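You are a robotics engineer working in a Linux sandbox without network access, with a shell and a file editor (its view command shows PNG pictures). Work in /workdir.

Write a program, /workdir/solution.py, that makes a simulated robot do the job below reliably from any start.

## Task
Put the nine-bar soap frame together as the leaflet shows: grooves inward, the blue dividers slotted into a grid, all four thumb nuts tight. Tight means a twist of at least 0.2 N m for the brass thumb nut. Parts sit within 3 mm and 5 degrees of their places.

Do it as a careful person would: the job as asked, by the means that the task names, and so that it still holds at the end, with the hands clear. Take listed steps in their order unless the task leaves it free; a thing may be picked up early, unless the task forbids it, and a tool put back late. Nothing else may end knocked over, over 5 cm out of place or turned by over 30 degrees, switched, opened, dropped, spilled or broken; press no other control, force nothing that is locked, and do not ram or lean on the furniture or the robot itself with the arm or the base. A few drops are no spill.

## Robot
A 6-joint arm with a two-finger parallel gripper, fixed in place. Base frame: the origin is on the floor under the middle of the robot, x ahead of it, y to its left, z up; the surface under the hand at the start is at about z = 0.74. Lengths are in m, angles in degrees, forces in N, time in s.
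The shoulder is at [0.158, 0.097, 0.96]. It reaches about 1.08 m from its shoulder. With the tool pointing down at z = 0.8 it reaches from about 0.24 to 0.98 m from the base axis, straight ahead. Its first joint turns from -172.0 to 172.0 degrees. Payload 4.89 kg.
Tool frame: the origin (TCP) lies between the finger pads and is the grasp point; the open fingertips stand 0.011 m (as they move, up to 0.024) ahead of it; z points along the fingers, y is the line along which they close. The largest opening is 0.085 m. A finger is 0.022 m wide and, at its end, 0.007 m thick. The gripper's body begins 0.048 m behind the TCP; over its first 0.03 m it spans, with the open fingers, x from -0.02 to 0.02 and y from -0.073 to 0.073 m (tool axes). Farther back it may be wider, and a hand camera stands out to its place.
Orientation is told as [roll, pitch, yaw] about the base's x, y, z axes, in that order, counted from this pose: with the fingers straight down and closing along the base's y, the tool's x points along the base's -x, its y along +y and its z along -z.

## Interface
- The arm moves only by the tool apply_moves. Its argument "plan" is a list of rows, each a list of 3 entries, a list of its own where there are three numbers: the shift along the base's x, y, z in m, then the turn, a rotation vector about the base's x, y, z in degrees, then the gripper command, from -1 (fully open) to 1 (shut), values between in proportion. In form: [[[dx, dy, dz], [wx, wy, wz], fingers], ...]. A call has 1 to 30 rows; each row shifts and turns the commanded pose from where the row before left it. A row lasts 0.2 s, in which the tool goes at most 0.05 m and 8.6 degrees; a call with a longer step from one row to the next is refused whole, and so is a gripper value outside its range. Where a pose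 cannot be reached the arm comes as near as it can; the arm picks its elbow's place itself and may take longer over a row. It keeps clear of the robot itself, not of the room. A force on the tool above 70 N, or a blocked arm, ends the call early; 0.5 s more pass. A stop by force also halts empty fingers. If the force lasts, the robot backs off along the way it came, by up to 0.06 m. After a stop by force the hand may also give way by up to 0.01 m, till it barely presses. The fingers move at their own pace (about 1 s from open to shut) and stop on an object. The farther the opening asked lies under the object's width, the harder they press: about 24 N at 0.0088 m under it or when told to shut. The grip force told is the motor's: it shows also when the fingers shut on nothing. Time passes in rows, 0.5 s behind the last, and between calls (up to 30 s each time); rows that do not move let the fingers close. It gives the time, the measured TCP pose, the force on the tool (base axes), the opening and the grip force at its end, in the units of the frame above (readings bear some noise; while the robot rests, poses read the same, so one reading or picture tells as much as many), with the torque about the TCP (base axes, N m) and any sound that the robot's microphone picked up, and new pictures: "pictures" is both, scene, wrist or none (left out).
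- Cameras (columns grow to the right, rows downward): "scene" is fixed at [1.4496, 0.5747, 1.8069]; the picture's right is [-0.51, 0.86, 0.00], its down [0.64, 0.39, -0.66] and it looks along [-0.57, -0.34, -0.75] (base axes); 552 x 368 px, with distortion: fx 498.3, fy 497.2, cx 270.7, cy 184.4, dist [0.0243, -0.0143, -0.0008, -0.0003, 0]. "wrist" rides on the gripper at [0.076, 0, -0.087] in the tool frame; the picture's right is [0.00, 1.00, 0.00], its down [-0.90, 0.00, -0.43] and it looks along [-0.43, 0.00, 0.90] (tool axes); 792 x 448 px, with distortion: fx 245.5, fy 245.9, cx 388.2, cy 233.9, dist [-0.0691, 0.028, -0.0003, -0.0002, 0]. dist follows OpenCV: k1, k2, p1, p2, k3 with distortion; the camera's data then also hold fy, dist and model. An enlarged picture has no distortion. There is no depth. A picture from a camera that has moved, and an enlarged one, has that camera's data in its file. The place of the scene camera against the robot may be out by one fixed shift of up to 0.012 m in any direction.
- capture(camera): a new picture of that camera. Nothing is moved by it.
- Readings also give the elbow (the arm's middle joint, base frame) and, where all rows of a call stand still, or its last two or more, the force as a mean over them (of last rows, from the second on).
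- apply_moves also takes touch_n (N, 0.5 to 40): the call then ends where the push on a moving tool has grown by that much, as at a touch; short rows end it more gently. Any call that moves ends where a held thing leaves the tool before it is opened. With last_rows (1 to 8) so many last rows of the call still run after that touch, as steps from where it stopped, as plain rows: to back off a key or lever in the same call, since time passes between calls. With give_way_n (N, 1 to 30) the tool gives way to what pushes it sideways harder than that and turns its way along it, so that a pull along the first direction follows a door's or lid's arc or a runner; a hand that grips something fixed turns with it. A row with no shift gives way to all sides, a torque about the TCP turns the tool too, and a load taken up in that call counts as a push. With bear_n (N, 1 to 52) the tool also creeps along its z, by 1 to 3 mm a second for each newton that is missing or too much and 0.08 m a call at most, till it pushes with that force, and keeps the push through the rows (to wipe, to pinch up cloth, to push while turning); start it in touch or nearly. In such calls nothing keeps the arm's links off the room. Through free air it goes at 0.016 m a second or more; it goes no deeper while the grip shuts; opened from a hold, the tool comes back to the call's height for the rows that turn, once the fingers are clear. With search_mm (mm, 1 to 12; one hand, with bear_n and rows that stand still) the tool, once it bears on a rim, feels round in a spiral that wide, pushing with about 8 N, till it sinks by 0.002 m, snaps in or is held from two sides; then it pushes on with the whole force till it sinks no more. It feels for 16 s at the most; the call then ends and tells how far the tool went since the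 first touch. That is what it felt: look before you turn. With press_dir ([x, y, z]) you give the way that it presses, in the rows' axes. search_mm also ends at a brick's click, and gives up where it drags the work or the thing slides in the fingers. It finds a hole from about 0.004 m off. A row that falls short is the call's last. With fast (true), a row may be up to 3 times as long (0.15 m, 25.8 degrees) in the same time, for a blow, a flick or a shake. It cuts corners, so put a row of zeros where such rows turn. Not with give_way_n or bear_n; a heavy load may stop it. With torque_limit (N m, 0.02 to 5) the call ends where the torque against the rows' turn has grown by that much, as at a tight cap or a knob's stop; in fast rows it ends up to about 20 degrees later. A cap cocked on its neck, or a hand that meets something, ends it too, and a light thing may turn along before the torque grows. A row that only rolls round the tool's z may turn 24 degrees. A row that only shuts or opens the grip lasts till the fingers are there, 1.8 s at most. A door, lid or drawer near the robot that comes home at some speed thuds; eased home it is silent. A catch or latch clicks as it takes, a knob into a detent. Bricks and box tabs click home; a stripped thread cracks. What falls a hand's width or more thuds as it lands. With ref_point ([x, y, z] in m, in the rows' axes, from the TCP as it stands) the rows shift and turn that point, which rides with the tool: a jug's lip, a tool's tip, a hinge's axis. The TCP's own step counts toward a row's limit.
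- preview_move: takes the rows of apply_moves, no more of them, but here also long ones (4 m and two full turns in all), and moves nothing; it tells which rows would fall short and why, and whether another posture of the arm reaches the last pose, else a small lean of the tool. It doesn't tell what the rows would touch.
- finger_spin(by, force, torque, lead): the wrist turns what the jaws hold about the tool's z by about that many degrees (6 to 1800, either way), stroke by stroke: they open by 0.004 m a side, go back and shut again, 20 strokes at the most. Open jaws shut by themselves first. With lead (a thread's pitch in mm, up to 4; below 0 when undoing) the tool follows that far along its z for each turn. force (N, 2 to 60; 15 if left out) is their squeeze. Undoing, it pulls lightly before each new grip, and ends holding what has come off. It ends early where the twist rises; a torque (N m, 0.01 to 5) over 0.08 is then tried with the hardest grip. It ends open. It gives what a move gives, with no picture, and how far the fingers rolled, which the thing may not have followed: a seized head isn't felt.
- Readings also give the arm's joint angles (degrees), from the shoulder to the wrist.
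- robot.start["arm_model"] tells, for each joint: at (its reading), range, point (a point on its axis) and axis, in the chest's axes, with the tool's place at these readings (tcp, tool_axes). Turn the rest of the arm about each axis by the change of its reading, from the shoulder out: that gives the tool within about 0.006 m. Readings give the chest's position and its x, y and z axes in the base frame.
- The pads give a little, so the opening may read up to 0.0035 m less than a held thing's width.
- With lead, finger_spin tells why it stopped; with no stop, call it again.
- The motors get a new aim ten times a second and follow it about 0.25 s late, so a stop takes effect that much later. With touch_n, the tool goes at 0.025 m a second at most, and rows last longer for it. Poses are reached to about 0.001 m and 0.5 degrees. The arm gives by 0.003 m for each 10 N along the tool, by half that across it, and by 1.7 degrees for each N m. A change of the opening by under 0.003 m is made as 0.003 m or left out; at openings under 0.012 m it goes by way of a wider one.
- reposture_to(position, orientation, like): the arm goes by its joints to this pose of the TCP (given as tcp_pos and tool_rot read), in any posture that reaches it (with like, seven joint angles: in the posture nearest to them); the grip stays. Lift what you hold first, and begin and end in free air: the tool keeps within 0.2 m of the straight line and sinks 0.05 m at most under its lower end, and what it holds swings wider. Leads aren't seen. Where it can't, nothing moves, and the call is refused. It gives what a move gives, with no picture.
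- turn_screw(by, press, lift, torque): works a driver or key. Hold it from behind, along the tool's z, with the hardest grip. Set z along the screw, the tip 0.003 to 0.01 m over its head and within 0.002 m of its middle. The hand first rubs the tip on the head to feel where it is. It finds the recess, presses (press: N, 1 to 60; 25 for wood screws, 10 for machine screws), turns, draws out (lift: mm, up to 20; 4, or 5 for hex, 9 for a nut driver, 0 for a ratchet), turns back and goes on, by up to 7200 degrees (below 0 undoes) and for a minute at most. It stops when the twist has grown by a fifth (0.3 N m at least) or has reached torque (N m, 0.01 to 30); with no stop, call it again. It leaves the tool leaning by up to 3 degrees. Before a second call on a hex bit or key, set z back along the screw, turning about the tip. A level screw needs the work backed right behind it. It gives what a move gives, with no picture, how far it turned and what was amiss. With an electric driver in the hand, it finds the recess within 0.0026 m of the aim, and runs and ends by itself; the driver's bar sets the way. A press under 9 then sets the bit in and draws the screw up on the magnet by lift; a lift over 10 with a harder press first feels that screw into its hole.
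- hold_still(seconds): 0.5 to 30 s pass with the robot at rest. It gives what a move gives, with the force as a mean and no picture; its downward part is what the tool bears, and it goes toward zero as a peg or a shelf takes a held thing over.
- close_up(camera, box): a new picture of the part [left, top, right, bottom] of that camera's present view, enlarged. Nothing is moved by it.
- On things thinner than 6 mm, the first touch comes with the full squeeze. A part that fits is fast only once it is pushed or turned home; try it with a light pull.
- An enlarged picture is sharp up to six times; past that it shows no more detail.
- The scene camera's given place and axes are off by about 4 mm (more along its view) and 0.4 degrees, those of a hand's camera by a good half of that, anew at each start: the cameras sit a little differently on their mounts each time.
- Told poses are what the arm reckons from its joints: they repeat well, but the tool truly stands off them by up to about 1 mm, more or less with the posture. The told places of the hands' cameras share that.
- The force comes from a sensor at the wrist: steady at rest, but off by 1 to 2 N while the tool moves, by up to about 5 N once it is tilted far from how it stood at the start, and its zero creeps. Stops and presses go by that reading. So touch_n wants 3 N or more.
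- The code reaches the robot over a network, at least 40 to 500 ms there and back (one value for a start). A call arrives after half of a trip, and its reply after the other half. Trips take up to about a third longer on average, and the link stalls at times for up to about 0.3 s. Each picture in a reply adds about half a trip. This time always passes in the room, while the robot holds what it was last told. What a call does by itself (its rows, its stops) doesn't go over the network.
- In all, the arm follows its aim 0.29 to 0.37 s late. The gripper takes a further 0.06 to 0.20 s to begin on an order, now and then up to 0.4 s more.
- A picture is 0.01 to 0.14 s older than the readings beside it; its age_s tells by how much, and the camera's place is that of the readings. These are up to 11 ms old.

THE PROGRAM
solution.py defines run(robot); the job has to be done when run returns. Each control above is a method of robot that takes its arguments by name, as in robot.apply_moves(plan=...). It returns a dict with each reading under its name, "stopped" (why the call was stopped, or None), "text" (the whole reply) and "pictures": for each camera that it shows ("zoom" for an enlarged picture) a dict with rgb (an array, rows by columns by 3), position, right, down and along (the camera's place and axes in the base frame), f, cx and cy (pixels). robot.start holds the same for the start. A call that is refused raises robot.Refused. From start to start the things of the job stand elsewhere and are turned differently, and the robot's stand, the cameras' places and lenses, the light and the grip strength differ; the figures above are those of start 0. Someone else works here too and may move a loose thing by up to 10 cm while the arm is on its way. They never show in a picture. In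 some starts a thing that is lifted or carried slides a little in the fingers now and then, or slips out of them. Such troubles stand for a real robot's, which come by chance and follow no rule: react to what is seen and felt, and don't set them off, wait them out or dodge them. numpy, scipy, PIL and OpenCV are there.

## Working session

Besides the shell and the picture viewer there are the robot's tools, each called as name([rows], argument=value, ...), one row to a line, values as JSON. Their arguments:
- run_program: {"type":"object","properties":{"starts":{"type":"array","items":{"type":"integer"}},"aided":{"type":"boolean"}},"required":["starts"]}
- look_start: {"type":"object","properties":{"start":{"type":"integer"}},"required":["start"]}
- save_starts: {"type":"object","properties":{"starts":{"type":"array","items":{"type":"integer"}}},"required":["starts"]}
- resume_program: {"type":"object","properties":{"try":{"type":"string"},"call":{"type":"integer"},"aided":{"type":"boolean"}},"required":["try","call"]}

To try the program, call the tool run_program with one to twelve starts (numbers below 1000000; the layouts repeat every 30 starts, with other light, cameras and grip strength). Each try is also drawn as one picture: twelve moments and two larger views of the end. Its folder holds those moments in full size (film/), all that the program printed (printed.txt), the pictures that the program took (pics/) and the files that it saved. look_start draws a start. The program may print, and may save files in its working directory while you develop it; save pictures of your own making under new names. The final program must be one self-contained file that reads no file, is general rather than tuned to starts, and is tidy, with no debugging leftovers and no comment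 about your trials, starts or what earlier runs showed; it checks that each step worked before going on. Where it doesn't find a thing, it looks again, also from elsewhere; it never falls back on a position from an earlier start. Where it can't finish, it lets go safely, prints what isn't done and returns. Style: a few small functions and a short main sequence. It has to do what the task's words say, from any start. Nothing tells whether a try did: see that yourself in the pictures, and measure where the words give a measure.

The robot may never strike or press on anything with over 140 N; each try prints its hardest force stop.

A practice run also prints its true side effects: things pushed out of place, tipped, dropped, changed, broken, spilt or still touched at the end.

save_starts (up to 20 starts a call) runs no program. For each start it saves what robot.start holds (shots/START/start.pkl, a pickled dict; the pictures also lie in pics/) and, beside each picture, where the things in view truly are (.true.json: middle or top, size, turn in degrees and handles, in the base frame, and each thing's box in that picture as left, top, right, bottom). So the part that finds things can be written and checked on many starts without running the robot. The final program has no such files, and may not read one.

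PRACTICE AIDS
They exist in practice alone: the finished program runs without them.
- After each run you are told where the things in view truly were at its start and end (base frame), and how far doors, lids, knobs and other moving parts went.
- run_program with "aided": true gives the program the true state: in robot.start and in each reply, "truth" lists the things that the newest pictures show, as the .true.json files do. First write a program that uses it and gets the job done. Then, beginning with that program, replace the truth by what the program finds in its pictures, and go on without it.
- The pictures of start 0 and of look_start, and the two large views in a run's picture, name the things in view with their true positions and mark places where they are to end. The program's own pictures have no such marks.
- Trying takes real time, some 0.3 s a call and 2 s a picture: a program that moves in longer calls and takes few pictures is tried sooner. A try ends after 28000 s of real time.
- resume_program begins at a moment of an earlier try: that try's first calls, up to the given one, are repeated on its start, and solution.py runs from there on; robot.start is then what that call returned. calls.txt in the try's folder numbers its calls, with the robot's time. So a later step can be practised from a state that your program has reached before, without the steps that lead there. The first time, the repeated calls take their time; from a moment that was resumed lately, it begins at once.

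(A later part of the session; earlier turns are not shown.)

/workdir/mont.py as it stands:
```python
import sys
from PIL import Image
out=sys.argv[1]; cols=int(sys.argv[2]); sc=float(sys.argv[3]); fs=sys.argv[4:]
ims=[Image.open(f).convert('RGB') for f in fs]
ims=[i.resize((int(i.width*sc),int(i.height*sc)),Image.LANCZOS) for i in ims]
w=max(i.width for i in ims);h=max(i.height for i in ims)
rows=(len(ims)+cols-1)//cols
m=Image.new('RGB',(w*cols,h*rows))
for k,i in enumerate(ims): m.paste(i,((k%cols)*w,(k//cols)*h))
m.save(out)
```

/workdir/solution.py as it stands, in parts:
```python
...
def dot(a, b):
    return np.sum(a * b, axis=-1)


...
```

```bash
cd /workdir; cmp solution.py final_v2.py.txt && echo same; python3 mont.py pics/m.png 4 0.5 $(for k in 106 107 108 109 110 111 112 113 114 115 116 117; do ls runs/039_start$k/pics/*zoom.png | tail -1; done); cat > /tmp/meas.py <<'E'
import numpy as np
# x y yaw of: base, 2 long walls, 2 end walls, 2 long dividers, 2 short dividers, 4 nuts (as reported at the end)
D={106:"501 -441 -138;560 -507 42;442 -376 -138;585 -366 132;418 -517 -48;484 -422 42;518 -461 42;475 -465 132;526 -418 132;657 -418;540 -288;345 -463;463 -594",
107:"586 350 -46;651 411 134;524 288 -46;666 269 44;510 431 -136;607 368 134;569 332 134;612 324 44;564 375 44;559 505;741 317;432 383;614 194",
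108:"419 605 -5;411 517 -6;427 693 175;306 616 -95;531 595 85;421 631 175;417 579 -6;454 602 85;384 608 85;297 705;280 530;558 680;541 505",
109:"645 277 -45;584 214 -45;706 341 136;565 356 -134;726 199 46;664 296 136;628 258 136;670 253 46;620 301 46;614 432;490 307;676 123;800 248",
110:"749 -75 171;735 -162 -9;764 12 170;638 -56 -99;861 -93 81;745 -100 171;754 -49 -9;715 -69 -99;784 -80 -99;606 -141;634 33;893 -9;864 -183",
111:"417 -571 -144;469 -643 36;365 -501 -144;508 -506 126;326 -638 -54;432 -594 36;402 -551 36;389 -593 126;445 -552 126;363 -720;574 -566;471 -423;259 -577",
112:"692 -55 -180;693 -144 0;692 33 -180;580 -57 -89;805 -55 90;693 -83 -180;693 -30 0;658 -57 -90;727 -56 -90;560 32;561 -144;823 -142;822 34",
113:"690 -2 180;690 -91 0;691 86 180;578 -2 -90;804 -3 90;691 24 0;691 -28 180;656 -2 -90;726 -2 -90;559 -90;821 85;559 86;821 -91",
114:"750 -32 176;744 -120 -4;757 56 176;639 -23 -94;863 -40 86;753 -6 -5;750 -58 176;716 -30 -94;786 -35 -94;626 66;887 46;612 -110;874 -130",
115:"769 17 -179;767 105 -179;771 -70 1;882 20 91;656 15 -89;770 -8 -179;769 43 1;735 16 -89;804 19 -89;636 103;640 -73;898 108;902 -68",
116:"742 -11 -177;749 -99 4;738 77 -177;631 -19 -87;856 -5 93;746 -38 -176;742 15 -177;709 -13 -87;779 -9 -87;617 -107;879 -91;868 84;606 68",
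117:"808 -16 -178;812 -104 2;805 72 -178;697 -20 -88;921 -12 92;808 10 2;810 -42 -178;774 -17 -88;843 -14 -88;942 -99;936 77;674 68;680 -108"}
S=[(0,88)]*2+[(112.5,0)]*2+[(0,26)]*2+[(35,0)]*2+[(131,88)]*4
for k,s in D.items():
    P=[[float(x) for x in t.split()] for t in s.split(';')]; b=P[0]; e=[];a=[];inw=[]
    t=np.radians(b[2]); R=np.array([[np.cos(t),np.sin(t)],[-np.sin(t),np.cos(t)]])
    for i,(p,seat) in enumerate(zip(P[1:],S)):
        q=R@(np.array(p[:2])-b[:2]); e.append(np.linalg.norm(np.abs(q)-seat))
        if len(p)>2: a.append(abs((p[2]-b[2]+45)%90-45))
        if i<4: u=np.radians(p[2]); inw.append(np.dot((-np.sin(u),np.cos(u)),np.array(b[:2])-p[:2])>0)
    print(k,'worst mm %.1f'%max(e),'worst deg',max(a),'grooves inward',all(inw))
E
python3 /tmp/meas.py; ls runs/039_start113 runs/039_start113/film; awk '{printf "%s:%s:%s ", $1,$2,substr($4,1,1)} ' runs/039_start113/calls.txt | cut -c2900-5200
```

```text
same
106 worst mm 1.1 worst deg 0.0 grooves inward True
107 worst mm 2.3 worst deg 0.0 grooves inward True
108 worst mm 1.5 worst deg 1.0 grooves inward True
109 worst mm 2.2 worst deg 1.0 grooves inward True
110 worst mm 1.4 worst deg 1.0 grooves inward True
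111 worst mm 2.0 worst deg 0.0 grooves inward True
112 worst mm 2.2 worst deg 1.0 grooves inward True
113 worst mm 1.8 worst deg 0.0 grooves inward True
114 worst mm 1.8 worst deg 1.0 grooves inward True
115 worst mm 1.4 worst deg 0.0 grooves inward True
116 worst mm 2.8 worst deg 1.0 grooves inward True
117 worst mm 1.4 worst deg 0.0 grooves inward True
runs/039_start113:
calls.txt
film
film.png
pics
printed.txt
solution.py

runs/039_start113/film:
00_0s.png
01_61s.png
02_99s.png
03_149s.png
04_216s.png
05_311s.png
06_389s.png
07_539s.png
08_930s.png
09_1293s.png
10_1447s.png
11_1687s.png
:587.0:a 255:658.6:f 256:665.5:a 257:666.6:a 258:668.3:a 259:748.2:f 260:762.4:f 261:763.5:a 262:765.8:a 263:769.8:a 264:770.0:c 265:771.6:a 266:775.3:a 267:775.6:c 268:777.2:a 269:779.3:a 270:779.5:c 271:782.5:a 272:787.0:a 273:787.3:c 274:789.1:a 275:792.5:a 276:797.0:a 277:797.2:c 278:801.6:a 279:801.8:c 280:806.0:a 281:806.3:c 282:813.6:a 283:817.4:a 284:821.9:a 285:822.1:c 286:824.0:a 287:828.1:a 288:828.3:c 289:829.1:c 290:830.7:a 291:832.3:a 292:834.0:a 293:835.7:a 294:837.4:a 295:839.1:a 296:840.7:a 297:842.4:a 298:844.0:a 299:845.7:a 300:849.0:a 301:850.7:a 302:853.0:a 303:855.5:a 304:855.7:c 305:857.3:a 306:858.9:a 307:930.0:f 308:936.9:a 309:938.0:a 310:939.7:a 311:941.3:a 312:1021.9:f 313:1036.3:f 314:1037.4:a 315:1039.7:a 316:1047.6:a 317:1047.8:c 318:1049.5:a 319:1053.1:a 320:1053.3:c 321:1055.0:a 322:1057.0:a 323:1057.3:c 324:1060.2:a 325:1060.4:c 326:1062.2:a 327:1066.5:a 328:1066.7:c 329:1067.5:c 330:1069.2:a 331:1070.9:a 332:1072.5:a 333:1075.9:a 334:1077.1:a 335:1079.2:a 336:1081.9:a 337:1082.2:c 338:1083.8:a 339:1155.5:f 340:1162.4:a 341:1163.4:a 342:1223.5:f 343:1230.3:a 344:1231.4:a 345:1248.4:f 346:1267.6:f 347:1268.7:a 348:1270.9:a 349:1274.5:a 350:1274.8:c 351:1276.4:a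 352:1278.1:a 353:1279.8:a 354:1283.5:a 355:1283.7:c 356:1285.5:a 357:1287.6:a 358:1287.8:c 359:1293.1:a 360:1296.3:a 361:1299.8:a 362:1300.0:c 363:1304.3:a 364:1304.5:c 365:1308.7:a 366:1309.0:c 367:1313.4:a 368:1313.6:c 369:1317.8:a 370:1318.0:c 371:1322.3:a 372:1322.5:c 373:1325.7:a 374:1325.8:c 375:1330.1:a 376:1330.3:c 377:1334.5:a 378:1334.7:c 379:1341.6:a 380:1341.8:c 381:1343.5:a 382:1345.2:a 383:1347.0:a 384:1350.7:a 385:1350.9:c 386:1352.5:a 387:1354.6:a 388:1373.3:a 389:1374.9:a 390:1380.8:a 391:1382.0:a 392:1384.3:a 393:1390.2:a 394:1390.5:c 395:1394.7:a 396:1394.9:c 397:1399.1:a 398:1399.4:c 399:1402.7:a 400:1402.9:c 401:1407.1:a 402:1407.3:c 403:1411.5:a 404:1411.7:c 405:1418.6:a 406:1418.8:c 407:1420.4:a 408:1424.1:a 409:1424.3:c 410:1425.8:a 411:1428.1:a 412:1428.3:c 413:1432.2:a 414:1437.6:a 415:1438.8:a 416:1441.1:a 417:1443.6:a 418:1443.8:c 419:1445.4:a 420:1447.1:a 421:1450.8:a 422:1451.0:c 423:1452.6:a 424:1454.7:a 425:1454.9:c 426:1460.2:a 427:1464.6:a 428:1464.8:c 429:1466.6:a 430:1470.7:a 431:1470.9:c 432:1471.6:c 433:1473.2:a 434:1474.9:a 435:1476.
```

View /workdir/pics/m.png

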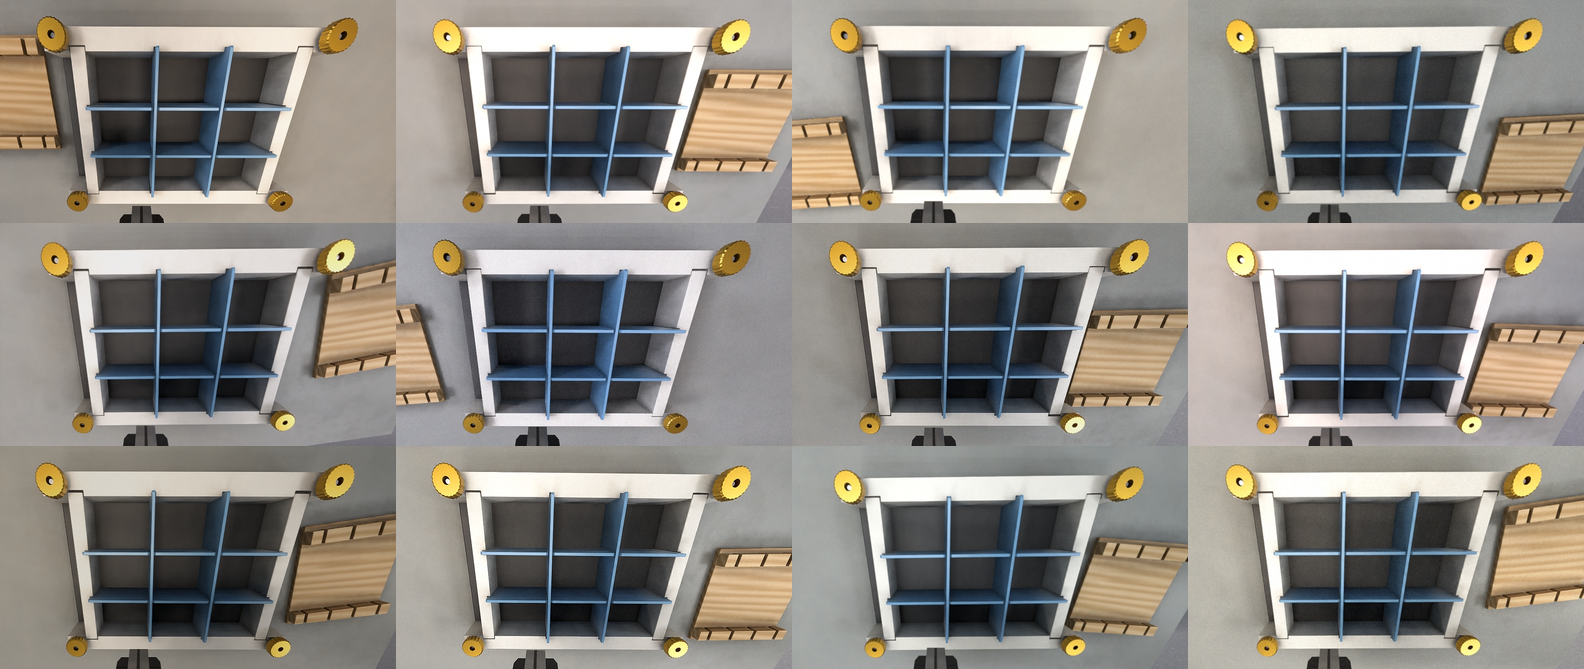

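View /workdir/runs/039_start113/film.png

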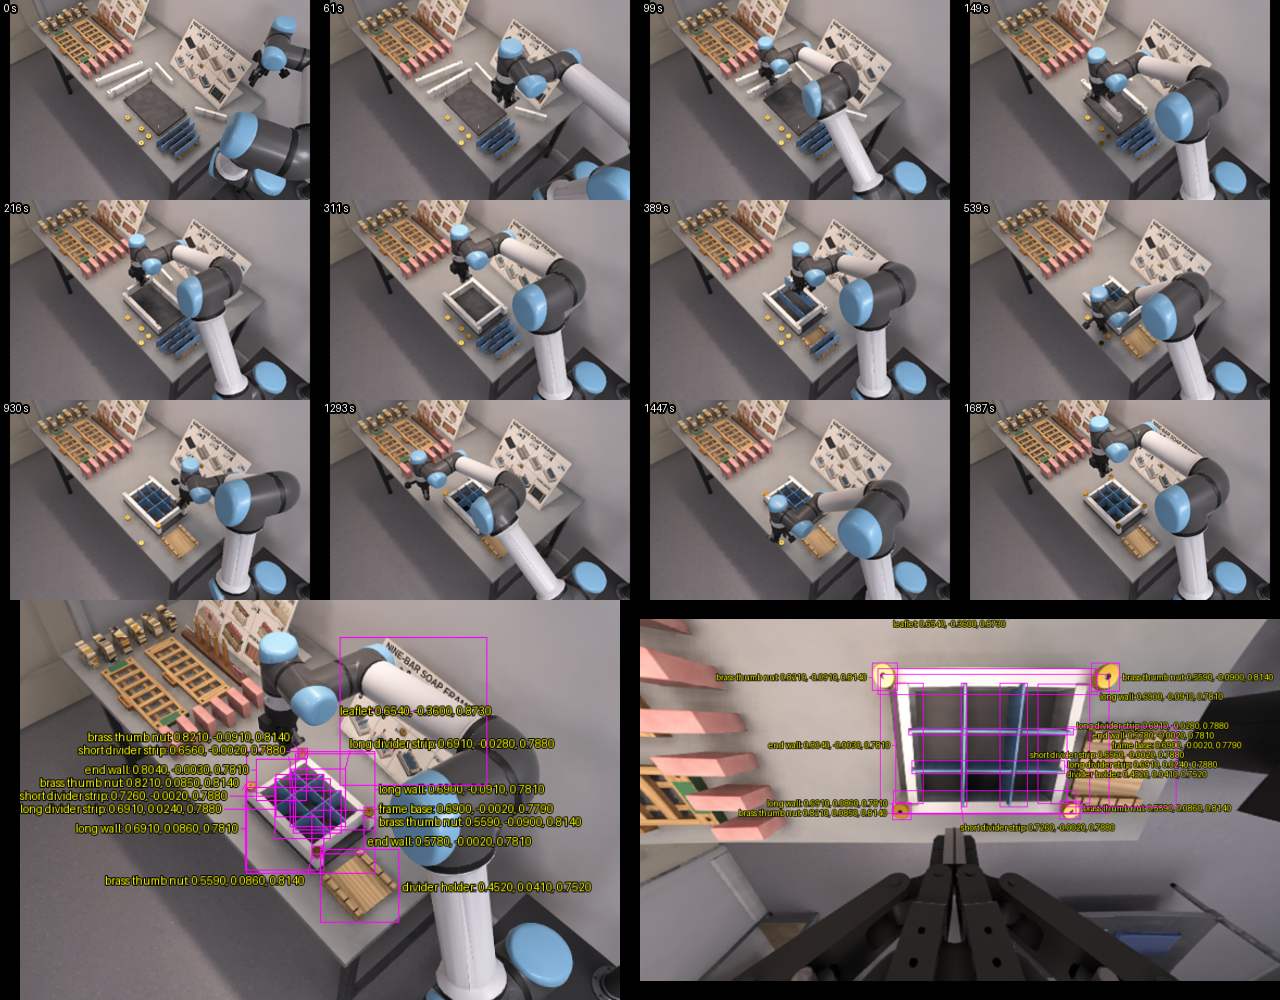

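```bash
cd /workdir; cmp solution.py runs/039_start117/solution.py && echo "delivered file = tested file"; head -30 solution.py; grep -n "open(\|pickle\|truth\|DBG\|note(\|imwrite\|np.save\|np.load\|sleep" solution.py; grep -n "print(" solution.py; grep -n "#" solution.py | grep -v -- "-----" | cut -c1-150
```

```text
delivered file = tested file
"""Assembles the nine-bar soap frame: long walls, end walls, dividers, thumb nuts.

Every part is found by fitting its known edges to camera pictures. Poses are 4x4 matrices in the
robot's base frame; a part's own frame lies in the middle of its top face, x along its length and
y toward its grooves.
"""
import re
from collections import Counter
from contextlib import suppress
from dataclasses import dataclass
from functools import lru_cache
from itertools import product

import cv2
import numpy as np
from scipy.ndimage import gaussian_filter1d, map_coordinates
from scipy.optimize import least_squares
from scipy.spatial import cKDTree
from scipy.spatial.transform import Rotation

MM = 0.001
TABLE_Z = 0.74
UP = np.array([0.0, 0.0, 1.0])


# ---------------------------------------------------------------- poses

def pose(position=(0, 0, 0), turn=(0, 0, 0)):
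    """The pose with this position and this rotation vector in degrees."""
    matrix = np.eye(4)
1936:            print("Trouble:", trouble)
1948:            print("Trouble:", trouble)
1963:        print("The frame is together, and all four thumb nuts are tight.")
1965:        print(f"Stopped: {trouble}. Not done: the", ", ".join(f"{shape.name}s" for shape in steps))
137:TIGHT, TIGHT_ENOUGH = 0.35, 0.21  # N m: the twist aimed at, and the least that will do
138:MATCH, GOOD_MATCH = 0.4, 0.75  # shares of a part's edges that a picture bears out
139:TURNED_UP = 0.45  # A face that looks upward by this much is lit well enough to stand out.
886:        # The camera's told place is not quite in step with the tool's; what counts is the tool's.
905:PAD, PLAY = 11, 6  # mm: half the width of a finger, and the room between an open finger and the part
```

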